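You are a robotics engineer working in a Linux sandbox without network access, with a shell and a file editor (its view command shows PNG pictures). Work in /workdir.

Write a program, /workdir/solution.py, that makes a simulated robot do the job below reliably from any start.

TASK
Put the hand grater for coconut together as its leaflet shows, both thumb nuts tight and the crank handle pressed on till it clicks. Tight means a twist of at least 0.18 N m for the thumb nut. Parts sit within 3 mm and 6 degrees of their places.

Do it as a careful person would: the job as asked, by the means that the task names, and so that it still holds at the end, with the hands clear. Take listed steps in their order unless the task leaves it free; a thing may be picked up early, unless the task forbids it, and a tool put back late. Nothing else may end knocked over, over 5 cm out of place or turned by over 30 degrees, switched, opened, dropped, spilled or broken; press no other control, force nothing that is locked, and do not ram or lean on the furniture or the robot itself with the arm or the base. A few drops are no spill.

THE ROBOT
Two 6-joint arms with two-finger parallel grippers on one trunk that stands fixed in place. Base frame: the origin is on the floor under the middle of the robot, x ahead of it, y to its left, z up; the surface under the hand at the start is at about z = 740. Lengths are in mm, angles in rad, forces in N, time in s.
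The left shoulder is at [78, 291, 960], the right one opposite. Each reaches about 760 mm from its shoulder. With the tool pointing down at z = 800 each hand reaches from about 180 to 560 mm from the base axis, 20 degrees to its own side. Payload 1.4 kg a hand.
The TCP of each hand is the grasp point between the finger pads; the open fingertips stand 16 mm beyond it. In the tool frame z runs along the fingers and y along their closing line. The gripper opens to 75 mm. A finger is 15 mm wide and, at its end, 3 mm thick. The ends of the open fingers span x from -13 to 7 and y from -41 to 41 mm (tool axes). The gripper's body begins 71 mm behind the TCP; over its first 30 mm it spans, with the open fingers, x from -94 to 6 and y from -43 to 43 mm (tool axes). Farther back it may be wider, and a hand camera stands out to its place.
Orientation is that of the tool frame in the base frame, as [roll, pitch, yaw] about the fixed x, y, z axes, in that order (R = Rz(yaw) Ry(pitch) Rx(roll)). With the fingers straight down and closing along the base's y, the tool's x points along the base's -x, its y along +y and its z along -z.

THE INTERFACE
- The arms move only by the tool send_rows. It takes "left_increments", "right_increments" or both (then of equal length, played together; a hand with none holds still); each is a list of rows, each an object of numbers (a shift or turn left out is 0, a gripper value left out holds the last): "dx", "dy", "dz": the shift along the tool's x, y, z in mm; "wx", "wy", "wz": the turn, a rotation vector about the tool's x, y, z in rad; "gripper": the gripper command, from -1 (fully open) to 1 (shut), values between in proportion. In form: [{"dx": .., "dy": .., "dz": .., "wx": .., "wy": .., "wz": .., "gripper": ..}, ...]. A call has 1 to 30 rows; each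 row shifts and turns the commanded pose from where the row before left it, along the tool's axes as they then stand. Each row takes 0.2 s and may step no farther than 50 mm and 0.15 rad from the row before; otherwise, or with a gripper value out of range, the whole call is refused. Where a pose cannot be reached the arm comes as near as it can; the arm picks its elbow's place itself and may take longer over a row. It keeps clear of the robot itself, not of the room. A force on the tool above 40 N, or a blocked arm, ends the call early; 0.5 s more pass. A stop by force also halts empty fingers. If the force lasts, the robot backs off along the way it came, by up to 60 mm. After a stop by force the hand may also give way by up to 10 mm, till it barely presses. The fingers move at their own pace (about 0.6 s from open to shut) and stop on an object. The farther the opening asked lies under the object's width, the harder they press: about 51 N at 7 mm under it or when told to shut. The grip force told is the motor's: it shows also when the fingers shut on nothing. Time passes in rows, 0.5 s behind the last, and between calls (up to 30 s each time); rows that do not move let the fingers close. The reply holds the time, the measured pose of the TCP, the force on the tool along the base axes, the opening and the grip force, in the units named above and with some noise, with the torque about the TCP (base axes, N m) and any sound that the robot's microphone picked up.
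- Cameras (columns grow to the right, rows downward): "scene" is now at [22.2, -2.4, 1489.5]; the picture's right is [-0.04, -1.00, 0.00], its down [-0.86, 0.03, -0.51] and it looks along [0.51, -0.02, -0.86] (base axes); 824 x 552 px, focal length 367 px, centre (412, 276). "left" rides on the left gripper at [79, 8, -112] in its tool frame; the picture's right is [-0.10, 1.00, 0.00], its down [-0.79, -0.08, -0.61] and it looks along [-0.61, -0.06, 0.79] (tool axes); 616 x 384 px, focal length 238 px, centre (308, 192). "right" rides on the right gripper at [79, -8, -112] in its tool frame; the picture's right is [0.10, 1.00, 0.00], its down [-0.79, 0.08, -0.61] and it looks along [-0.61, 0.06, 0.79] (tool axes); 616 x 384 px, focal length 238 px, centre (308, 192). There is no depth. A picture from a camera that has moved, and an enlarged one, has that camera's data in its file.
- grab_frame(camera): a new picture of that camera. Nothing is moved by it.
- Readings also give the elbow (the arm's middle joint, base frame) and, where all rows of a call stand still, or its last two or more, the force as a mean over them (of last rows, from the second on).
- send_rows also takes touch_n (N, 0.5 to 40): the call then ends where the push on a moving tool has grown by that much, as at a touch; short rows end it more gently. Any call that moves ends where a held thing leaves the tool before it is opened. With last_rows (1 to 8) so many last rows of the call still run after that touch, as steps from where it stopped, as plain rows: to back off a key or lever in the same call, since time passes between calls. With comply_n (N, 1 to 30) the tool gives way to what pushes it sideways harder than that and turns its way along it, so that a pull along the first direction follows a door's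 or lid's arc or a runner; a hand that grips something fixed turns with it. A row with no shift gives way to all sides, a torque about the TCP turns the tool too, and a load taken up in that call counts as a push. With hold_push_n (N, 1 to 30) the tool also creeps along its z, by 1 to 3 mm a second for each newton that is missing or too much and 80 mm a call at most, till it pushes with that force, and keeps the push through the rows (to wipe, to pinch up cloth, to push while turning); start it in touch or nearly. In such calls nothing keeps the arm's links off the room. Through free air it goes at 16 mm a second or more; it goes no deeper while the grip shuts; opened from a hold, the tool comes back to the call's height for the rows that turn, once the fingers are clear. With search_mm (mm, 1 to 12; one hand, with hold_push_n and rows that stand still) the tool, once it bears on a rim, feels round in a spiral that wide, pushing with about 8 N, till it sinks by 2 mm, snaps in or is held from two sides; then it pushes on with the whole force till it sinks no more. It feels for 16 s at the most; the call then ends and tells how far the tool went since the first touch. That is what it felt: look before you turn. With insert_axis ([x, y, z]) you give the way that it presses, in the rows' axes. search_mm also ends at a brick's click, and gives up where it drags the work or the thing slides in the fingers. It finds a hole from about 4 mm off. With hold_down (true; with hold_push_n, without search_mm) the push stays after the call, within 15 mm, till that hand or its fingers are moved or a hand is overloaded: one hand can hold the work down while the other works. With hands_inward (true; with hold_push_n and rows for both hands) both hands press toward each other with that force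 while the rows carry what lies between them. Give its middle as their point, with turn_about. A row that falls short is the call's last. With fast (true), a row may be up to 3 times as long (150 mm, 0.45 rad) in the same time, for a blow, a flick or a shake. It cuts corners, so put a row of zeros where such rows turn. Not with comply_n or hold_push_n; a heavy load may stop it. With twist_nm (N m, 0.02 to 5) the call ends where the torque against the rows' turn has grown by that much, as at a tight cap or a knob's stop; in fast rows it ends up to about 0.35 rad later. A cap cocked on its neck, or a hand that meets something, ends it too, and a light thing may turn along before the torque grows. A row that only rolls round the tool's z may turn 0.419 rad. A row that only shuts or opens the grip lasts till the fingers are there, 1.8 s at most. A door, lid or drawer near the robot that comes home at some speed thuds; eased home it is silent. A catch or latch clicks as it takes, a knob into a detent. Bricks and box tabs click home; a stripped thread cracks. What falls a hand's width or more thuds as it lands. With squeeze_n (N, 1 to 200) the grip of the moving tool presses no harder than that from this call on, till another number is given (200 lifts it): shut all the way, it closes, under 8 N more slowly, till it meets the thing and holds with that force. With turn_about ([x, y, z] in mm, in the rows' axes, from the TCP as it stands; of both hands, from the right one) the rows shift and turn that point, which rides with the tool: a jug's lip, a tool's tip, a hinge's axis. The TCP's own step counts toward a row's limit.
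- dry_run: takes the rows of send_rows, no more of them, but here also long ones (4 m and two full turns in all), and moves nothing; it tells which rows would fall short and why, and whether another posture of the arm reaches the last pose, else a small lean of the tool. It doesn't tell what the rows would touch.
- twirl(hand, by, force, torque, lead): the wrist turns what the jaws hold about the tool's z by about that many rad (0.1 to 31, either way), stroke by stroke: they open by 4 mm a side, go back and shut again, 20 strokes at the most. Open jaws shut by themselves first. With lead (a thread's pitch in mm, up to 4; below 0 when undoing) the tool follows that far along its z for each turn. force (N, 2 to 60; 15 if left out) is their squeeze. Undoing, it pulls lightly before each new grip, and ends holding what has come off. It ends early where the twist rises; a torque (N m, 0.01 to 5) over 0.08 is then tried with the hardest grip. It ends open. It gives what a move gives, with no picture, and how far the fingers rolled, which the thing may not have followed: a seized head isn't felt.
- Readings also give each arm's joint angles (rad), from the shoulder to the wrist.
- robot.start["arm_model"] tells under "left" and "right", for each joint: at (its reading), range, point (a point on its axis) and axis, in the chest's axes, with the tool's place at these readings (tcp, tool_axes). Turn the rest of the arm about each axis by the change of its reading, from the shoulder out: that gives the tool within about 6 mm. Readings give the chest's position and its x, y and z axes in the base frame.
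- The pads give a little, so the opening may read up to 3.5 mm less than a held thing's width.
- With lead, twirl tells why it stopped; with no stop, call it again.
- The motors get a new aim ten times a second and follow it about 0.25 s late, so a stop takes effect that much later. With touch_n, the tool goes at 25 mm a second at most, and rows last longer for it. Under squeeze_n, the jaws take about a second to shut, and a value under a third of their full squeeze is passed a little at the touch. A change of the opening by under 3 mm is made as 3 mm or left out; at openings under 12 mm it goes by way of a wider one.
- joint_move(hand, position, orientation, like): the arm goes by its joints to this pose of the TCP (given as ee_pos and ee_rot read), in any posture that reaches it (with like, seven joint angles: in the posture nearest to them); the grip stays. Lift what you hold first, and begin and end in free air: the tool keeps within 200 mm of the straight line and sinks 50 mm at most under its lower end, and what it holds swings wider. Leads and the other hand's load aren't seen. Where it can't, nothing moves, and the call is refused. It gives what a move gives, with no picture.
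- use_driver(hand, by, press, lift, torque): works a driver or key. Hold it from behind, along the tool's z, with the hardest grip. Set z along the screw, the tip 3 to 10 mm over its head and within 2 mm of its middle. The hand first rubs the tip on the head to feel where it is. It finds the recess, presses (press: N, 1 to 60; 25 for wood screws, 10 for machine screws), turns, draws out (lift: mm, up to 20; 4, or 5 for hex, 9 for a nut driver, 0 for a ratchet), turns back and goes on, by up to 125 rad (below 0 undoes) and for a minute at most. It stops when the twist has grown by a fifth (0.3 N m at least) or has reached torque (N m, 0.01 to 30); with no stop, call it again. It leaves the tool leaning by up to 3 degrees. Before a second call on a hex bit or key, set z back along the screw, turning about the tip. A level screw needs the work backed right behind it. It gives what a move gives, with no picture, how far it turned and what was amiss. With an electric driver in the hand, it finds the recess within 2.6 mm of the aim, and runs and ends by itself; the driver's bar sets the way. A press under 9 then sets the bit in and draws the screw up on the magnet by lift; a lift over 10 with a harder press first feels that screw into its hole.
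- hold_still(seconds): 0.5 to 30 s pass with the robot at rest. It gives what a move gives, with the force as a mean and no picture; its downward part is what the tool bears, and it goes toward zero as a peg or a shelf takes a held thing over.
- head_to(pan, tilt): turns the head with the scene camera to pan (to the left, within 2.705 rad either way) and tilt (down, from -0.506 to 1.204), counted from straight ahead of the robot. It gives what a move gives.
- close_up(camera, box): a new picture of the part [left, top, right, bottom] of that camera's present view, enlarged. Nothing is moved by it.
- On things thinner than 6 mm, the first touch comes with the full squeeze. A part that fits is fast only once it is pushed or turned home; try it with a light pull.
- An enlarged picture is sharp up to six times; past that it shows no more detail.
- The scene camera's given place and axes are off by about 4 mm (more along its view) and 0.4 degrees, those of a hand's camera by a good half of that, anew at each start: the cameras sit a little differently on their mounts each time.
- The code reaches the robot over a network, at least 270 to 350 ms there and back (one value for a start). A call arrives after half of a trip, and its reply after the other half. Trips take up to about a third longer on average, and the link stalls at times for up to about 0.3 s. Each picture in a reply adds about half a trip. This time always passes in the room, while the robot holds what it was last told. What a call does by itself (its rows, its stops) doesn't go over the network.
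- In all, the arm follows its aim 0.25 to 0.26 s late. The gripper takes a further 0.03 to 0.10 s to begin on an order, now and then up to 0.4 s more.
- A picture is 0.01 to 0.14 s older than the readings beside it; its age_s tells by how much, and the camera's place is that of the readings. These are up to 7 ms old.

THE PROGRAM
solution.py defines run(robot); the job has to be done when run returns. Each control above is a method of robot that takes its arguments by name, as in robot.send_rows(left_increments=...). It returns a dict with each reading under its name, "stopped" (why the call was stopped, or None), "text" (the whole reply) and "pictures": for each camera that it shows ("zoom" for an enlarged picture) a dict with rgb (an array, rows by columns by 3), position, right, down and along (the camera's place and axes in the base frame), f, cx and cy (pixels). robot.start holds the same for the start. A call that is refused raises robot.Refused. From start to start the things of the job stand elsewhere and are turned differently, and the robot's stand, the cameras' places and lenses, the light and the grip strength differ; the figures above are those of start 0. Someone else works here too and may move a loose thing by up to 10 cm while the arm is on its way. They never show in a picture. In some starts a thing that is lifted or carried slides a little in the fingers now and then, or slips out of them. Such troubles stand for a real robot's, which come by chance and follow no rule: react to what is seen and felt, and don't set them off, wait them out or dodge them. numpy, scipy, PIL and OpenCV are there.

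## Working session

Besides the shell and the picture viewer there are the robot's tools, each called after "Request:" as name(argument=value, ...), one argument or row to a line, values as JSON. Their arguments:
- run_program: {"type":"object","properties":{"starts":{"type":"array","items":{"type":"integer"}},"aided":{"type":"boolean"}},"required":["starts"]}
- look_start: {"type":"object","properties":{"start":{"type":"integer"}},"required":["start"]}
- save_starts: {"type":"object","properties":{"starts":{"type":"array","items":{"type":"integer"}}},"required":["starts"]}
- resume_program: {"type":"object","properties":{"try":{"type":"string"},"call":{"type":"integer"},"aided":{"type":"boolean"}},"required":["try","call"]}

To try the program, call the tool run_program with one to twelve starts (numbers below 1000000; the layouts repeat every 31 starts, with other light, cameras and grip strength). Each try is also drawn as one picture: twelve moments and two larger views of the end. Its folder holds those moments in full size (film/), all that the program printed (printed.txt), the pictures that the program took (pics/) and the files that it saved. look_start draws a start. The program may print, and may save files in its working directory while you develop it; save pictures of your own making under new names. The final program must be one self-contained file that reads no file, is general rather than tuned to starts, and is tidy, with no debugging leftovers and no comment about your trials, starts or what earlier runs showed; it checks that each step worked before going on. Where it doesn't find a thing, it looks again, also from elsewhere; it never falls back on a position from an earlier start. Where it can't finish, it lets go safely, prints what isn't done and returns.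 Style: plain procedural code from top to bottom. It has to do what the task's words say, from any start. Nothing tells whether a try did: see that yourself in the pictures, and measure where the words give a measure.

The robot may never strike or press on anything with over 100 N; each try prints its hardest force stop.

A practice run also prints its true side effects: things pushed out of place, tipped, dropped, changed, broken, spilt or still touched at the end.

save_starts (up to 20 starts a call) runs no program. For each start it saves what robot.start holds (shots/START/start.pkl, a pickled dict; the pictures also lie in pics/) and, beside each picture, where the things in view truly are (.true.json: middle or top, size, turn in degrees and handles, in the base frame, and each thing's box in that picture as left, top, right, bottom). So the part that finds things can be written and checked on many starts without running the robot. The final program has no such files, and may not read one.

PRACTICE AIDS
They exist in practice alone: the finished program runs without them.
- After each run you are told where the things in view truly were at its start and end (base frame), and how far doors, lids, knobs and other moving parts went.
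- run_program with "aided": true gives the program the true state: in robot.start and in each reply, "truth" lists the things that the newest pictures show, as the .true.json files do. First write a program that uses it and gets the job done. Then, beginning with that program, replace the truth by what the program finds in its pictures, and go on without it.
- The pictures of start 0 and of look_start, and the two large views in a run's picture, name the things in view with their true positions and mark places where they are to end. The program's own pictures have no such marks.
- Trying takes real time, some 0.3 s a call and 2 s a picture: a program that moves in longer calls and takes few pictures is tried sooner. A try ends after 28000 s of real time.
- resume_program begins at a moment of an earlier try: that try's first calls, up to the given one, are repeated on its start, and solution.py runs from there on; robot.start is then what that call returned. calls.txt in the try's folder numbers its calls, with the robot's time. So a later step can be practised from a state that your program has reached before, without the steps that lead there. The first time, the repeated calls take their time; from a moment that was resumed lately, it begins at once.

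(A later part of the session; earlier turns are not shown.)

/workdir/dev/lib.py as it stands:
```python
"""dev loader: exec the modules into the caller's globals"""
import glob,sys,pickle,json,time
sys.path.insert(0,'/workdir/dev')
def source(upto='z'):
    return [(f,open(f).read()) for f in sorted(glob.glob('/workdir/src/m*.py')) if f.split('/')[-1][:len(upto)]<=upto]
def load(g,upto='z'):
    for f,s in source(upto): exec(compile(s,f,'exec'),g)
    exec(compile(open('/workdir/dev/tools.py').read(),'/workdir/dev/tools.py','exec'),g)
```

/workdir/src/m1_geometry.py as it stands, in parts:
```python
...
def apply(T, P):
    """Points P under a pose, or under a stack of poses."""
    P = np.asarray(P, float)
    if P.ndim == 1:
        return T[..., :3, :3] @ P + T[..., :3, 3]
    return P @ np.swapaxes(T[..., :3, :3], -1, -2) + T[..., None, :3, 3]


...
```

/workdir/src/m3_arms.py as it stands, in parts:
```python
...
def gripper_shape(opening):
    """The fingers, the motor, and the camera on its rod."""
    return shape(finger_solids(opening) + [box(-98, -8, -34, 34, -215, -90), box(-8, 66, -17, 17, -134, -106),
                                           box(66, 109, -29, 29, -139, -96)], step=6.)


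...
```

```bash
cd /workdir; cat > tmp/f3.py <<'E'
import sys; sys.path.insert(0,'/workdir/dev')
import lib; lib.load(globals()); import re
res=pickle.load(open('runs/009_start0/body.pkl','rb'))
R=[(h,T,"robot's body" in t,t) for h,T,t in res if 'every row' in t or ("robot's body" in t and 'other arm' not in t)]
g=gripper_shape(74); print(len(R),sum(r[2] for r in R))
best=[]
for X in range(150,260,4):
  for Z in range(800,960,5):
    d=np.array([np.maximum(P[:,0]-X,P[:,2]-Z).min() for P in (apply(r[1],g.dots) for r in R)]); y=np.array([r[2] for r in R])
    best.append((int(((d<0)!=y).sum()),X,Z,d[y].max().round(),d[~y].min().round()))
print(sorted(best)[:12])
_,X,Z,_,_=sorted(best)[0]
for h,T,y,t in R:
    P=apply(T,g.dots); d=np.maximum(P[:,0]-X,P[:,2]-Z); i=d.argmin()
    if (d[i]<0)!=y or abs(d[i])<6: print(h,T[:3,3].round(),y,d[i].round(),'tool pt',g.dots[i].round(),'W',apply(T,-TCP).round(),re.findall(r'short by [\d.]+ mm',t))
E
python tmp/f3.py
```

```text
198 59
[(22, 166, 830, np.float64(10.0), np.float64(-55.0)), (23, 162, 830, np.float64(11.0), np.float64(-53.0)), (23, 162, 835, np.float64(10.0), np.float64(-55.0)), (23, 162, 845, np.float64(9.0), np.float64(-59.0)), (23, 166, 825, np.float64(12.0), np.float64(-52.0)), (23, 166, 835, np.float64(7.0), np.float64(-57.0)), (24, 162, 840, np.float64(9.0), np.float64(-56.0)), (24, 166, 820, np.float64(17.0), np.float64(-51.0)), (24, 166, 840, np.float64(6.0), np.float64(-59.0)), (24, 166, 845, np.float64(5.0), np.float64(-61.0)), (25, 170, 830, np.float64(8.0), np.float64(-57.0)), (26, 158, 845, np.float64(13.0), np.float64(-55.0))]
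left [186. 490. 797.] False -31.0 tool pt [-31.  45. -12.] W [112. 527. 948.] []
left [282.  62. 768.] True -1.0 tool pt [109.  29. -96.] W [284.  79. 940.] ['short by 7.0 mm']
left [176.  50. 809.] True -3.0 tool pt [  6. -37.  -4.] W [169. 114. 968.] ['short by 41.0 mm']
left [278. 408. 763.] False 4.0 tool pt [109. -29. -96.] W [293. 386. 933.] []
left [265. 212. 817.] True 5.0 tool pt [-80. -59. -47.] W [199. 166. 970.] ['short by 22.0 mm']
left [173. 142. 802.] True -4.0 tool pt [ 6. 40. 16.] W [237. 151. 961.] ['short by 76.0 mm']
left [177. 399. 805.] False 1.0 tool pt [ 6. 40. 16.] W [242. 374. 963.] []
left [157. 590. 816.] False -27.0 tool pt [-8. 37. 16.] W [114. 680. 957.] []
left [184. 176. 829.] False 1.0 tool pt [  6. -40.  16.] W [265. 114. 968.] []
left [184. 418. 756.] False -3.0 tool pt [ 12. -46. -61.] W [230. 369. 915.] []
left [220. 474. 793.] False 4.0 tool pt [-69.  57. -42.] W [259. 555. 940.] []
left [164. 533. 766.] False -42.0 tool pt [  6.  58. -46.] W [181. 623. 912.] []
left [200. 554. 763.] False -28.0 tool pt [-48.  53. -31.] W [192. 513. 931.] []
left [204. 414. 756.] False 3.0 tool pt [  6. -40.  16.] W [288. 395. 906.] []
left [224. 404. 807.] True -0.0 tool pt [  6.  57. -40.] W [195. 437. 973.] ['short by 75.0 mm']
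left [236. 432. 824.] True 3.0 tool pt [  6.  57. -40.] W [164. 449. 980.] ['short by 6.0 mm']
right [ 284. -356.  788.] True -0.0 tool pt [109. -29. -96.] W [ 242. -384.  953.] ['short by 7.0 mm']
right [ 214. -333.  823.] True 5.0 tool pt [-8. 40. 16.] W [ 250. -249.  968.] ['short by 4.0 mm']
right [ 246. -565.  822.] False -8.0 tool pt [-58. -55. -37.] W [ 146. -549.  961.] []
right [ 255. -295.  816.] True 9.0 tool pt [-91. -61. -52.] W [ 221. -368.  968.] ['short by 8.0 mm']
right [ 208. -532.  769.] False -36.0 tool pt [109.  29. -96.] W [ 175. -489.  933.] []
right [ 313. -412.  780.] False 4.0 tool pt [ 109.   29. -130.] W [ 292. -344.  936.] []
right [ 251. -174.  811.] True 10.0 tool pt [-53.  54. -34.] W [ 205. -139.  973.] ['short by 13.0 mm']
right [ 212. -275.  770.] True 2.0 tool pt [  6. -61. -63.] W [ 243. -328.  931.] ['short by 46.0 mm']
right [ 185. -509.  822.] False 0.0 tool pt [  6. -40.  13.] W [ 230. -452.  979.] []
right [ 160. -527.  798.] False -34.0 tool pt [  6. -40.  16.] W [ 247. -589.  933.] []
right [ 183. -475.  789.] False -21.0 tool pt [  6. -44.  -8.] W [ 219. -473.  957.] []
right [ 213. -476.  777.] True -3.0 tool pt [  6.  61. -53.] W [ 217. -437.  945.] ['short by 51.0 mm']
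right [ 222. -590.  804.] False -1.0 tool pt [-35. -47. -17.] W [ 212. -644.  967.] []
right [ 262. -557.  785.] False -19.0 tool pt [-94. -61. -53.] W [ 185. -579.  938.] []
right [ 208. -166.  777.] True -1.0 tool pt [ 6. 40. 16.] W [ 273. -121.  930.] ['short by 85.0 mm']
right [ 214. -553.  800.] False -14.0 tool pt [  6.  61. -53.] W [ 171. -478.  950.] []
right [184.  -4. 818.] True -3.0 tool pt [  6.  50. -24.] W [209.  52. 979.] ['short by 56.0 mm']
right [ 154. -593.  777.] False -37.0 tool pt [  6. -44.  -8.] W [ 196. -604.  944.] []
right [ 166. -587.  762.] False -55.0 tool pt [-31. -45. -12.] W [ 140. -560.  930.] []
right [ 237. -596.  767.] False -3.0 tool pt [109. -29. -96.] W [ 224. -607.  939.] []
right [ 153. -573.  756.] False -38.0 tool pt [  6. -54. -33.] W [ 182. -571.  926.] []
```

```bash
cd /workdir; wc -l src/*.py dev/*.py; ls runs
```

```text
   27 src/m0_head.py
  133 src/m1_geometry.py
   75 src/m2_parts.py
  177 src/m3_arms.py
  155 src/m4_vision.py
  169 src/m5_motion.py
  106 src/m6_plan.py
   52 src/m7_handle.py
   70 src/m8_steps.py
   32 dev/basic.py
    7 dev/exp.py
   77 dev/fit0.py
  111 dev/geo0.py
    8 dev/lib.py
   11 dev/ortho.py
    4 dev/ovs.py
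   44 dev/par0.py
   10 dev/sheet.py
   67 dev/tools.py
 1335 total
001_start0
003_start0
004_start0
005_start0
006_start3
007_start3
008_start0
009_start0
```

```bash
cd /workdir; cat src/m0_head.py src/m1_geometry.py src/m2_parts.py
```

```text
"""Puts the hand grater for coconut together in the order of its leaflet.

The hand cameras find the parts and measure them against models of their edges. Each measure also
corrects a model of how the soft arms' true poses differ from their readings. Lengths are in mm.
"""
from functools import lru_cache
from types import SimpleNamespace as Bag

import cv2
import numpy as np
from numpy.linalg import inv, norm
from scipy.spatial.transform import Rotation

TABLE = 740.
HANDS = ('left', 'right')
PAINTS = ('red', 'brass', 'black', 'steel', 'wood')
UP = np.array([0., 0., 1.])
DEG = np.pi / 180

# What is known while the program runs; run() fills it.
now = Bag()


class Trouble(Exception):
    """A move did not go as meant."""


# ---------------------------------------------------------------- geometry

def rot(w):
    return cv2.Rodrigues(np.asarray(w, float))[0]


def rotvec(R):
    return Rotation.from_matrix(R).as_rotvec()


def unit(v):
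    return v / np.maximum(np.linalg.norm(v, axis=-1, keepdims=True), 1e-12)


def pose(p=(0, 0, 0), w=(0, 0, 0)):
    """A 4x4 pose from a shift and a rotation vector."""
    T = np.eye(4)
    T[:3, :3], T[:3, 3] = rot(w), p
    return T


def twist(x):
    return pose(x[:3], x[3:])


def untwist(T):
    return np.r_[T[:3, 3], rotvec(T[:3, :3])]


def apply(T, P):
    """Points P under a pose, or under a stack of poses."""
    P = np.asarray(P, float)
    if P.ndim == 1:
        return T[..., :3, :3] @ P + T[..., :3, 3]
    return P @ np.swapaxes(T[..., :3, :3], -1, -2) + T[..., None, :3, 3]


def shifted(T, d):
    """A pose, or a stack of poses, shifted along the outer axes."""
    T = T.copy()
    T[..., :3, 3] += d
    return T


def axes(x, y, z, p):
    T = np.eye(4)
    T[:3] = np.c_[x, y, z, p]
    return T


def gap(A, B):
    """Distance and angle between two poses."""
    d = untwist(inv(A) @ B)
    return norm(d[:3]), norm(d[3:])


def loft(rings, paint='steel', bevel=0., crease=.6):
    """A convex solid through rings of corners: its face planes, and its edges with their two faces."""
    rings = np.asarray(rings, float)
    corners, after = rings.reshape(-1, 3), np.roll(rings, -1, 1)
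    middle = corners.mean(0)
    sides = unit(np.cross(after[1:] - rings[:-1], rings[1:] - after[:-1]))
    sides *= np.sign(np.sum(sides * (rings[:-1] + after[1:] - 2 * middle), -1))[..., None]
    caps = [unit(np.cross(ring, np.roll(ring, -1, 0)).sum(0)) for ring in (rings[0], rings[-1])]
    caps = [n * np.sign(n @ (ring.mean(0) - middle)) for n, ring in zip(caps, (rings[0], rings[-1]))]
    faces = np.concatenate([np.tile(caps[0], rings[:1, :, :1].shape), sides, np.tile(caps[1], rings[:1, :, :1].shape)])
    a, b, n1, n2 = [np.concatenate(pair).reshape(-1, 3) for pair in (
        (rings, rings[:-1]), (after, rings[1:]), (faces[:-1], np.roll(sides, 1, 1)), (faces[1:], sides))]
    normals = np.concatenate([sides.reshape(-1, 3), caps])
    return Bag(a=a, b=b, n1=n1, n2=n2, sharp=np.sum(n1 * n2, 1) < np.cos(crease), normals=normals,
               offsets=(corners @ normals.T).max(0), corners=corners, middle=middle,
               radius=norm(corners - middle, axis=1).max(), paint=paint, bevel=bevel)


def prism(outline, low, high, axis=2, **look):
    return loft([np.insert(np.asarray(outline, float), axis, h, axis=1) for h in (low, high)], **look)


def box(x0, x1, y0, y1, z0, z1, **look):
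    return prism([(x0, y0), (x1, y0), (x1, y1), (x0, y1)], z0, z1, **look)


def lathe(profile, at=(0, 0), axis=2, sides=24, **look):
    """A round solid from (height, radius) pairs."""
    t = np.arange(sides) * 2 * np.pi / sides
    return loft([np.insert(np.c_[np.cos(t), np.sin(t)] * r + at, axis, h, axis=1) for h, r in profile], **look)


def clearance(solids, P, far=40.):
    """About how far each point lies outside the solids (below 0 inside), up to far."""
    d = np.full(len(P), far)
    for s in solids:
        near = np.flatnonzero(np.sum((P - s.middle) ** 2, 1) < (s.radius + far) ** 2)
        if len(near):
            d[near] = np.minimum(d[near], (P[near] @ s.normals.T - s.offsets).max(1))
    return d


def hidden(solids, P, eye, margin):
    """Which of the sight lines from P to eye pass through a solid that is grown by margin."""
    hit = np.zeros(len(P), bool)
    rays = unit(P - eye)
    for s in solids:
        to = s.middle - eye
        near = np.flatnonzero(~hit & (to @ to - (rays @ to) ** 2 < (s.radius + 2 * abs(margin)) ** 2))
        if len(near):
            a, b = P[near] @ s.normals.T - s.offsets - margin, s.normals @ eye - s.offsets - margin
            t = a / np.where(np.abs(a - b) < 1e-9, 1e-9, a - b)
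            enter = np.where(a > 0, np.where(b <= 0, t, 9), 0).max(1)
            hit[near] = enter < np.where((a <= 0) & (b > 0), t, 1).min(1)
    return hit


def shape(solids, step=1.5):
    """A body made of solids: points along its true edges, without the seams between the solids."""
    columns = []
    for s in solids:
        length = norm(s.b - s.a, axis=1)
        count = np.maximum(1, np.round(length / step)).astype(int)
        e = np.repeat(np.arange(len(count)), count)
        along = (np.concatenate([np.arange(k) for k in count]) + .5) / count[e]
        columns.append((s.a[e] + along[:, None] * (s.b - s.a)[e], unit(s.b - s.a)[e], s.n1[e], s.n2[e], s.sharp[e],
                        (length / count)[e], np.full(len(e), s.bevel), np.full(len(e), PAINTS.index(s.paint))))
    p, t, n1, n2, sharp, length, bevel, paint = [np.concatenate(c) for c in zip(*columns)]
    hollow, left, right = [clearance(solids, p + .2 * unit(d), 1.) < 0 for d in (n1 + n2, n1 - n2, n2 - n1)]
    k = np.where(hollow, (left != right) & sharp, ~left & ~right)
    corners = np.concatenate([s.corners for s in solids])
    dots = np.concatenate([corners, p[k]])
    return Bag(solids=solids, corners=corners, dots=dots[np.unique(np.round(dots / 6), axis=0, return_index=True)[1]],
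               p=p[k], t=t[k], n1=n1[k], n2=n2[k], sharp=sharp[k], length=length[k], bevel=(bevel * ~hollow)[k],
               hollow=hollow[k], paint=paint[k])


# ---------------------------------------------------------------- the parts

def frame_solids():
    """x runs along the roller."""
    solids = [box(-100, 100, -80, 80, 0, 14, paint='red', bevel=1.5)]
    for s in (1, -1):
        solids.append(box(s * 52, s * 68, -68, 68, 14, 81.6, paint='red', bevel=.7))
        for t in (1, -1):
            pillar = [(t * 14.5, 81.6), (t * 68, 81.6), (t * 68, 127.6), (t * 17.5, 127.6), (t * 14.5, 124.6)]
            solids.append(prism(pillar, s * 52, s * 68, axis=0, paint='red', bevel=.7))
        solids.append(lathe([(127.6, 3), (143, 3), (144, 2)], at=(s * 60, s * 55), sides=12))
        solids.append(box(-30, 30, s * 67, s * 71, 14, 17, paint='red', bevel=.5))
    return solids


def pan_solids():
    def rounded(x, y, r):
        t = np.linspace(0, np.pi / 2, 5)
        return np.concatenate([np.c_[np.cos(t + k * np.pi / 2), np.sin(t + k * np.pi / 2)] * r + (a * (x - r), b * (y - r))
                               for k, (a, b) in enumerate([(1, 1), (-1, 1), (-1, -1), (1, -1)])])
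    outer, inner = rounded(48, 65, 10), rounded(45.3, 62.3, 7.3)
    return [prism(inner, 0, 2.7)] + [prism([outer[k - 1], outer[k], inner[k], inner[k - 1]], 0, 36, bevel=.5)
                                     for k in range(len(outer))]


def block_solids():
    look = dict(paint='brass', bevel=.3)
    solids = [box(-8.7, 8.7, -6.5, 6.5, 0, 12, **look)]
    for t in (1, -1):
        solids.append(prism([(t * 6.5, 0), (t * 14, 0), (t * 14, 44), (t * 9.5, 44), (t * 6.5, 40)], -8.7, 8.7, axis=0, **look))
        solids += [box(s * 8.7, s * 11.5, t * 10, t * 20, 0, 44, **look) for s in (1, -1)]
    return solids


def roller_solids():
    """x runs from the drum's middle to the long end."""
    return [lathe([(a, r), (b, r)], axis=0, sides=sides, bevel=.4) for a, b, r, sides in (
        (-44.5, 44.5, 23, 36), (-47, -44.5, 11, 24), (44.5, 47, 11, 24), (-76, -47, 6, 20), (47, 106, 6, 20))]


def hopper_solids():
    solids = [box(-70, 70, -68, -25.5, 0, 2.5, bevel=.2), box(-70, 70, 25.5, 68, 0, 2.5, bevel=.2)]
    for s in (1, -1):
        solids += [box(s * 30.5, s * 70, -25.5, 25.5, 0, 2.5, bevel=.2), box(-33, 33, s * 25.5, s * 28, 2.5, 50, bevel=.3),
                   box(s * 30.5, s * 33, -25.5, 25.5, 2.5, 50, bevel=.3), lathe([(2.4, 4), (2.7, 4)], at=(s * 60, s * 55), sides=12)]
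    return solids


def nut_solids():
    return [lathe([(0, 7.8), (14, 7.8)], paint='black', bevel=.5), lathe([(14, 13.4), (28, 13.4)], paint='black', bevel=.7)]


def crank_solids():
    """x runs from the bore's mouth outward; the arm hangs along -z."""
    return [lathe([(0, 13.1), (25, 13.1)], axis=0, paint='black', bevel=.7),
            box(18.4, 25, -6.8, 6.8, -65, -11.3, paint='black', bevel=.7),
            lathe([(25, 7), (29, 9.7), (65, 9.7), (69, 7)], at=(0, -55), axis=0, paint='wood', crease=1.2)]


def pusher_solids():
    knob = [(63, 9), (64, 12), (66, 14.2), (69, 15), (76, 15), (79, 14.2), (81, 12), (82, 9)]
    return [box(-27.5, 27.5, -24, 24, 0, 46, paint='wood', bevel=1.5), box(-34, 34, -29, 29, 46, 52, paint='wood', bevel=1.5),
            lathe([(52, 9), (63, 9)], paint='wood', sides=16), lathe(knob, paint='wood')]


SHAPES = {kind: shape(solids()) for kind, solids in dict(
    frame=frame_solids, pan=pan_solids, block=block_solids, roller=roller_solids, hopper=hopper_solids,
    nut=nut_solids, crank=crank_solids, pusher=pusher_solids).items()}
NAMES = ('frame', 'pan', 'block 1', 'block 2', 'roller', 'hopper', 'nut 1', 'nut 2', 'crank', 'pusher')


def kind_of(name):
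    return name.split()[0]
```

```bash
cd /workdir; cat src/m3_arms.py src/m4_vision.py
```

```text
# ---------------------------------------------------------------- the arms

ARM_BASE = {'left': pose((60, 300, 960)), 'right': pose((60, -300, 960))}
UPPER_ARM, FOREARM, WRIST, CROOK = 264., 252.3, 73.8, .2402
TCP = np.array([44., 0., 166.6])
JOINT_LOW = np.array([-2.58, -1.536, CROOK, -1.536, -1.536, -2.059])
JOINT_HIGH = np.array([2.58, 2.059, 3.054, 1.536, 1.536, 2.059])


def chain(q):
    """The tool's pose over the arm's base."""
    return (pose(w=(0, 0, q[0])) @ pose((20, 0, 0), (0, q[1], 0)) @ pose((0, 0, UPPER_ARM), (0, q[2] - CROOK, 0))
            @ pose((0, 0, FOREARM), (0, q[3] + CROOK, 0)) @ pose((0, 0, WRIST), (q[4], 0, 0))
            @ pose(w=(0, 0, q[5])) @ pose(TCP))


def joints(T):
    """The joint angles for a tool pose, or a stack of them, over the arm's base. Out of reach, the elbow overstretches."""
    W, x, z = apply(T, -TCP), T[..., :3, 0], T[..., :3, 2]
    turn = np.arctan2(W[..., 1], W[..., 0])
    c, s = np.cos(turn), np.sin(turn)
    lean = np.arctan2(z[..., 0] * c + z[..., 1] * s, z[..., 2]) % (2 * np.pi)
    r, h = np.hypot(W[..., 0], W[..., 1]) - 20 - WRIST * np.sin(lean), W[..., 2] - WRIST * np.cos(lean)
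    k = (r * r + h * h - UPPER_ARM ** 2 - FOREARM ** 2) / (2 * UPPER_ARM * FOREARM)
    bend = np.arccos(np.clip(k, -1, 1))
    shoulder = np.arctan2(r, h) - np.arctan2(FOREARM * np.sin(bend), UPPER_ARM + FOREARM * np.cos(bend))
    ex = np.stack([np.cos(lean) * c, np.cos(lean) * s, -np.sin(lean)], -1)
    return np.stack([turn, shoulder, bend + CROOK - np.sqrt(2 * np.maximum(k - 1, 0)), lean - shoulder - bend - CROOK,
                     np.arcsin(np.clip(z[..., 0] * s - z[..., 1] * c, -1, 1)),
                     np.arctan2(np.sum(x * np.cross(z, ex), -1), np.sum(x * ex, -1))], -1)


def finger_solids(opening):
    solids = [box(-97, 12, -46, 46, -90, -61)]
    for s in (1, -1):
        rings = [[(x, s * (opening / 2 + y), z) for x, y in ((6, 0), (6, thick), (back, thick), (back, 0))]
                 for z, back, thick in ((16, -8, 3), (0, -19, 5), (-15, -33, 9), (-33, -50, 17), (-53, -94, 24), (-63, -94, 24))]
        solids += [loft(pair) for pair in zip(rings, rings[1:])]
    return solids


@lru_cache(None)
def gripper_shape(opening):
    """The fingers, the motor, and the camera on its rod."""
    return shape(finger_solids(opening) + [box(-98, -8, -34, 34, -215, -90), box(-8, 66, -17, 17, -134, -106),
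                                           box(66, 109, -29, 29, -139, -96)], step=6.)


# ---------------------------------------------------------------- what is known, as one Kalman filter
#
# For each hand: steady errors of its joints, passing errors of its joints, a shift of its base and a shift
# of its camera. For each part: a shift from its noted pose, which is told on the table, the frame or a hand.

SLOT = {name: slice(a, a + n) for name, a, n in
        [(hand, 24 * i, 24) for i, hand in enumerate(HANDS)] + [(name, 48 + 6 * i, 6) for i, name in enumerate(NAMES)]}
PASSING = np.array([.15, .2, .2, .25, .3, .4]) * DEG
ON_TABLE = np.array([3, 3, .3, .004, .004, .06])


def read_pose(reply, hand):
    return pose(reply[hand + '_ee_pos'], Rotation.from_euler('xyz', reply[hand + '_ee_rot']).as_rotvec())


def camera_pose(picture):
    u, _, v = np.linalg.svd(np.c_[picture['right'], picture['down'], picture['along']])
    return axes(*(u @ v).T, picture['position'])


def begin(robot):
    start = robot.start
    now.robot, now.reply, now.parts = robot, start, {}
    now.x = np.zeros(SLOT[NAMES[-1]].stop)
    now.P = np.zeros((len(now.x), len(now.x)))
    now.read = {hand: read_pose(start, hand) for hand in HANDS}
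    now.mount = {hand: inv(now.read[hand]) @ camera_pose(start['pictures'][hand]) for hand in HANDS}
    now.lens = {hand: Bag(f=p['f'], centre=np.array([p['cx'], p['cy']])) for hand, p in start['pictures'].items()}
    now.seen_at = {hand: read_joints(hand) for hand in HANDS}
    for hand in HANDS:
        now.P[SLOT[hand], SLOT[hand]] = np.diag(np.r_[[2.5 * DEG] * 6, PASSING, [25] * 3, [DEG] * 3, [1.5] * 3, [.2 * DEG] * 3] ** 2)
        H = slope(lambda: tool(hand), [hand])
        absorb(H, np.diag([1 / 12 ** 2] * 3 + [0] * 3), np.zeros(6))


def read_joints(hand):
    return joints(inv(ARM_BASE[hand]) @ now.read[hand])


def arm_errors(hand):
    k = now.x[SLOT[hand]]
    return ARM_BASE[hand] @ twist(k[12:18]), k[:6] + k[6:12]


def tool(hand):
    """Where the tool truly is."""
    base, errors = arm_errors(hand)
    return base @ chain(read_joints(hand) + errors)


def mount(hand):
    return now.mount[hand] @ twist(now.x[SLOT[hand]][18:])


def camera(hand):
    return tool(hand) @ mount(hand)


def as_read(hand, T):
    """What the readings will tell when the tool truly is at T."""
    base, errors = arm_errors(hand)
    return ARM_BASE[hand] @ chain(joints(inv(base) @ T) - errors)


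def joint_room(hand, T):
    """How far the joints stay from their limits (rad) at a true tool pose, or at each of a stack of them."""
    base, errors = arm_errors(hand)
    true = joints(inv(base) @ T)
    room = np.minimum(true - errors - JOINT_LOW, JOINT_HIGH - true + errors)
    room[..., 2] = np.minimum(room[..., 2], true[..., 2] - CROOK) / 2 - .1
    return room.min(-1)


def where(name):
    """The pose of a part, a tool or the table."""
    if name == 'table':
        return np.eye(4)
    return tool(name) if name in HANDS else where(now.parts[name].on) @ relative(name)


def relative(name):
    return now.parts[name].pose @ twist(now.x[SLOT[name]])


def note(name, on, T, doubt):
    """Note a part anew at the pose T on its carrier, with that much doubt along and about its own axes."""
    now.parts[name] = Bag(on=on, pose=T, shape=SHAPES[kind_of(name)])
    k = SLOT[name]
    now.x[k] = now.P[k] = now.P[:, k] = 0
    now.P[k, k] = np.diag(np.square(doubt))


def doubt_more(name, doubt):
    now.P[SLOT[name], SLOT[name]] += np.diag(np.square(doubt))


def slope(pose_now, names):
    """How a pose changes, in its own axes, with the filter's numbers for these hands and parts."""
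    H, back = np.zeros((6, len(now.x))), inv(pose_now())
    for name in set(names) & set(SLOT):
        for i in range(SLOT[name].start, SLOT[name].stop):
            now.x[i] += 1e-6
            D = back @ pose_now() / 1e-6
            now.x[i] -= 1e-6
            H[:, i] = D[0, 3], D[1, 3], D[2, 3], D[2, 1], D[0, 2], D[1, 0]
    return H


def absorb(H, weight, pull):
    """Take in a measure of a pose, given by its information matrix and vector."""
    gain = now.P @ H.T @ inv(np.eye(6) + weight @ H @ now.P @ H.T)
    now.x += gain @ pull
    now.P -= gain @ weight @ H @ now.P
    now.P = (now.P + now.P.T) / 2


def fade(hand):
    """The passing errors of the joints change as the arm moves."""
    q = read_joints(hand)
    moved = norm(q - now.seen_at[hand])
    keep = np.exp(-moved / 1.2 - .1 * min(1, moved / .03))
    k = slice(SLOT[hand].start + 6, SLOT[hand].start + 12)
    now.x[k] *= keep
    now.P[k] *= keep
    now.P[:, k] *= keep
    now.P[k, k] += np.diag(PASSING ** 2) * (1 - keep ** 2)
    now.seen_at[hand] = q


# ---------------------------------------------------------------- measuring a part in a picture

def project(view, P):
    return P[..., :2] / np.maximum(P[..., 2:], 1) * view.f + view.centre


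def as_view(hand, picture):
    """A picture made ready for measuring: log brightness, log colour, and the gripper that hides part of it."""
    now.read[hand] = camera_pose(picture) @ inv(now.mount[hand])
    fade(hand)
    g = np.log(cv2.GaussianBlur(picture['rgb'].astype(np.float32), (0, 0), .7) + 18)
    return Bag(hand=hand, rgb=picture['rgb'], f=picture['f'], centre=np.array([picture['cx'], picture['cy']]) - .5,
               image=np.dstack([g.mean(2), 1.6 * (g[..., 0] - g[..., 1]), 1.2 * (g[..., 2] - g[..., 1])]), edges=None,
               read=now.read[hand], gripper=(finger_solids(now.reply[hand + '_gripper_width']), inv(mount(hand)), 1.5))


def edge_maps(view):
    """For eight directions, how clear an edge runs across that direction at each pixel."""
    if view.edges is None:
        gx, gy = [cv2.Sobel(view.image, cv2.CV_32F, a, 1 - a) / 4 for a in (1, 0)]
        xx, xy, yy = np.sum(gx * gx, 2), np.sum(gx * gy, 2), np.sum(gy * gy, 2)
        g = [np.sqrt(np.maximum(xx * c * c + 2 * xy * c * s + yy * s * s, 0))
             for c, s in np.float32([(np.cos(a), np.sin(a)) for a in np.arange(8) * np.pi / 8])]
        g = [np.maximum(g[k] - 1.5 * g[k - 4], 0) for k in range(8)]
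        view.edges = np.array([cv2.GaussianBlur(cv2.dilate(e / (e + .1), np.ones((2, 2))), (0, 0), 1.1) for e in g])
    return view.edges


def edge_points(view, body, T, covers, spacing=4.):
    """The edges of a body at T (camera axes) that show: points in its axes, pixels and outward normals."""
    eye = inv(T)[:3, 3]
    f1, f2 = np.sum((eye - body.p) * body.n1, 1) > 0, np.sum((eye - body.p) * body.n2, 1) > 0
    i = np.flatnonzero((f1 != f2) | (body.sharp & f1))
    sight = unit(eye - body.p[i])
    corner, out = unit(body.n1[i] + body.n2[i]), unit(np.cross(body.t[i], sight))
    out *= np.where(np.sum(out * corner, 1) < 0, -1, 1)[:, None]
    rim = (f1 != f2)[i] & ~body.hollow[i]
    P = body.p[i] + body.bevel[i, None] * (
        np.where(rim[:, None], out, corner) - corner / np.maximum(np.sum(corner * body.n1[i], 1), .3)[:, None])
    C = apply(T, P)
    u = project(view, C)
    run = (project(view, C + .1 * body.t[i] @ T[:3, :3].T) - u) * 10
    good = ((C[:, 2] > 20) & (u > 3).all(1) & (u < np.array(view.rgb.shape[1::-1]) - 4).all(1)
            & (np.abs(np.sum(sight * body.t[i], 1)) < .97))
    length = norm(run, axis=1) * body.length[i] * good
    k = np.flatnonzero(np.diff(np.floor(np.cumsum(length) / max(spacing, length.sum() / 900)), prepend=0) > 0)
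    k = k[~hidden(body.solids, body.p[i[k]], eye, -.15)]
    for solids, S, margin in covers:
        k = k[~hidden(solids, apply(inv(S), C[k]), inv(S)[:3, 3], margin)]
    n = unit(run[k, ::-1] * (1, -1))
    n *= np.where(np.sum(n * (project(view, C[k] + .1 * out[k] @ T[:3, :3].T) - u[k]), 1) < 0, -1, 1)[:, None]
    g = np.c_[n, -np.sum(n * C[k, :2], 1) / C[k, 2]] * (view.f / C[k, 2:]) @ T[:3, :3]
    return Bag(P=P[k], u=u[k], n=n, rim=rim[k], paint=body.paint[i[k]], slope=np.c_[g, np.cross(P[k], g)])


def edges_near(view, points, reach):
    """Offsets and strengths of the clearest edges along each point's normal."""
    steps = np.arange(-reach - 2, reach + 3)[None, :, None] * points.n[:, None] + points.u[:, None]
    along = points.n[:, None, ::-1] * (1, -1)
    line = sum(cv2.remap(view.image, np.float32(steps + k * along), None, cv2.INTER_LINEAR, borderMode=cv2.BORDER_REPLICATE)
               for k in range(-2, 3)) / 5
    g = norm(line[:, 2:] - line[:, :-2], axis=2)
    a, b, c = g[:, :-2], g[:, 1:-1], g[:, 2:]
    peak = np.where((b > a) & (b >= c), b, 0)
    offset = np.arange(-reach, reach + 1) + np.clip(.5 * (a - c) / np.minimum(a - 2 * b + c, -1e-6), -.5, .5)
    best = np.argsort(-peak, 1)[:, :4]
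    peak = np.take_along_axis(peak, best, 1)
    return np.take_along_axis(offset, best, 1), peak ** 2 / (peak ** 2 + .06 ** 2)


def edge_score(view, u, n):
    """How well sets of pixels u lie on edges that have the normals n."""
    maps = edge_maps(view)
    way = np.round(np.arctan2(n[:, 1], n[:, 0]) * 8 / np.pi).astype(int) % 8
    u = np.round(u).astype(int)
    return maps[way, u[..., 1].clip(0, maps.shape[1] - 1), u[..., 0].clip(0, maps.shape[2] - 1)].mean(-1)


def refine(view, body, T, expected, doubt, covers):
    """Draw the body from T onto the picture's edges. It is expected at a pose with that covariance."""
    for reach, blur in ((7, 2.4), (4, 1.2), (3, .8)):
        points = edge_points(view, body, T, covers)
        if len(points.u) < 12:
            return None
        offset, strength = edges_near(view, points, reach)
        J, prior, d = points.slope, untwist(inv(T) @ expected), np.zeros(6)
        for width in blur * np.linspace(1.6, 1, 5):
            w = strength * np.exp(-.5 * ((offset - (J @ d)[:, None]) / width) ** 2)
            w /= w.sum(1, keepdims=True) + .15
            weight, pull = .3 / width ** 2 * (J.T * w.sum(1)) @ J, .3 / width ** 2 * J.T @ (w * offset).sum(1)
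            d = prior + doubt @ np.linalg.solve(np.eye(6) + weight @ doubt, pull - weight @ prior)
        T = T @ twist(d)
    off = untwist(inv(expected) @ T)
    return Bag(T=T, weight=weight, pull=pull - weight @ d + weight @ off, count=len(w), points=points, hits=w.sum(1),
               quality=w.sum(1).mean(), surprise=np.sqrt(off @ np.linalg.solve(doubt, off)))


def match(view, body, expected, doubt, covers):
    """Find a body near its expected pose: a coarse search over the ways in which it is most in doubt, then refine."""
    points = edge_points(view, body, expected, covers)
    if len(points.u) < 12:
        return None
    root = np.linalg.cholesky(doubt)
    _, spread, ways = np.linalg.svd(points.slope @ root / np.sqrt(len(points.u)), full_matrices=False)
    starts = [np.zeros(6)]
    if spread[0] > 1:
        step = 1.3
        while np.prod(2 * np.floor(3 * spread / step) + 1) > 9000:
            step *= 1.1
        z = np.stack(np.meshgrid(*[np.arange(-k, k + 1) * step / s for s, k in zip(spread, np.floor(3 * spread / step))]), -1)
        z = z.reshape(-1, 6)
        z = z[norm(z, axis=1) < 3.6]
        shifts = z @ ways @ root.T
        few = slice(None, None, 1 + len(points.u) // 160)
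        moved = np.einsum('kij,nj->kni', Rotation.from_rotvec(shifts[:, 3:]).as_matrix(), points.P[few]) + shifts[:, None, :3]
        score = edge_score(view, project(view, apply(expected, moved)), points.n[few]) * (1 - .01 * np.sum(z * z, 1))
        starts = []
        while len(starts) < 3 and score.max() > 0:
            best = score.argmax()
            starts.append(shifts[best])
            score[(norm((z - z[best]) * spread, axis=1) < 2.5 * step) | (score < .75 * score[best])] = 0
    fits = [refine(view, body, expected @ twist(d), expected, doubt, covers) for d in starts]
    return max(filter(None, fits), key=lambda fit: fit.quality - .004 * fit.surprise ** 2, default=None)


def covers_in(view, name=None):
    """What may hide a part: the gripper and the other parts."""
    back = inv(camera(view.hand))
    return [view.gripper] + [(part.shape.solids, back @ where(other), .3) for other, part in now.parts.items() if other != name]


def measure(view, name):
    """Measure a part in a view and, if it is found there, take the measure in."""
    hand, part = view.hand, now.parts[name]

    def in_camera():
        return inv(camera(hand)) @ where(name)

    expected = in_camera()
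    corners = apply(expected, part.shape.corners)
    u = project(view, corners)
    if corners[:, 2].max() < 30 or (u.max(0) < 0).any() or (u.min(0) > view.rgb.shape[1::-1]).any():
        return None
    H = slope(in_camera, [hand, name, part.on])
    size = np.ptp(part.shape.corners, axis=0).max()
    slack = np.diag(np.r_[[.25] * 3, [.35 / size] * 3] ** 2)
    fit = match(view, part.shape, expected, H @ now.P @ H.T + slack, covers_in(view, name))
    if fit:
        fit.good = fit.quality > .45 and fit.surprise < 6
        if fit.good:
            loosen = inv(np.eye(6) + fit.weight @ slack)
            absorb(H, loosen @ fit.weight, loosen @ fit.pull)
    return fit
```

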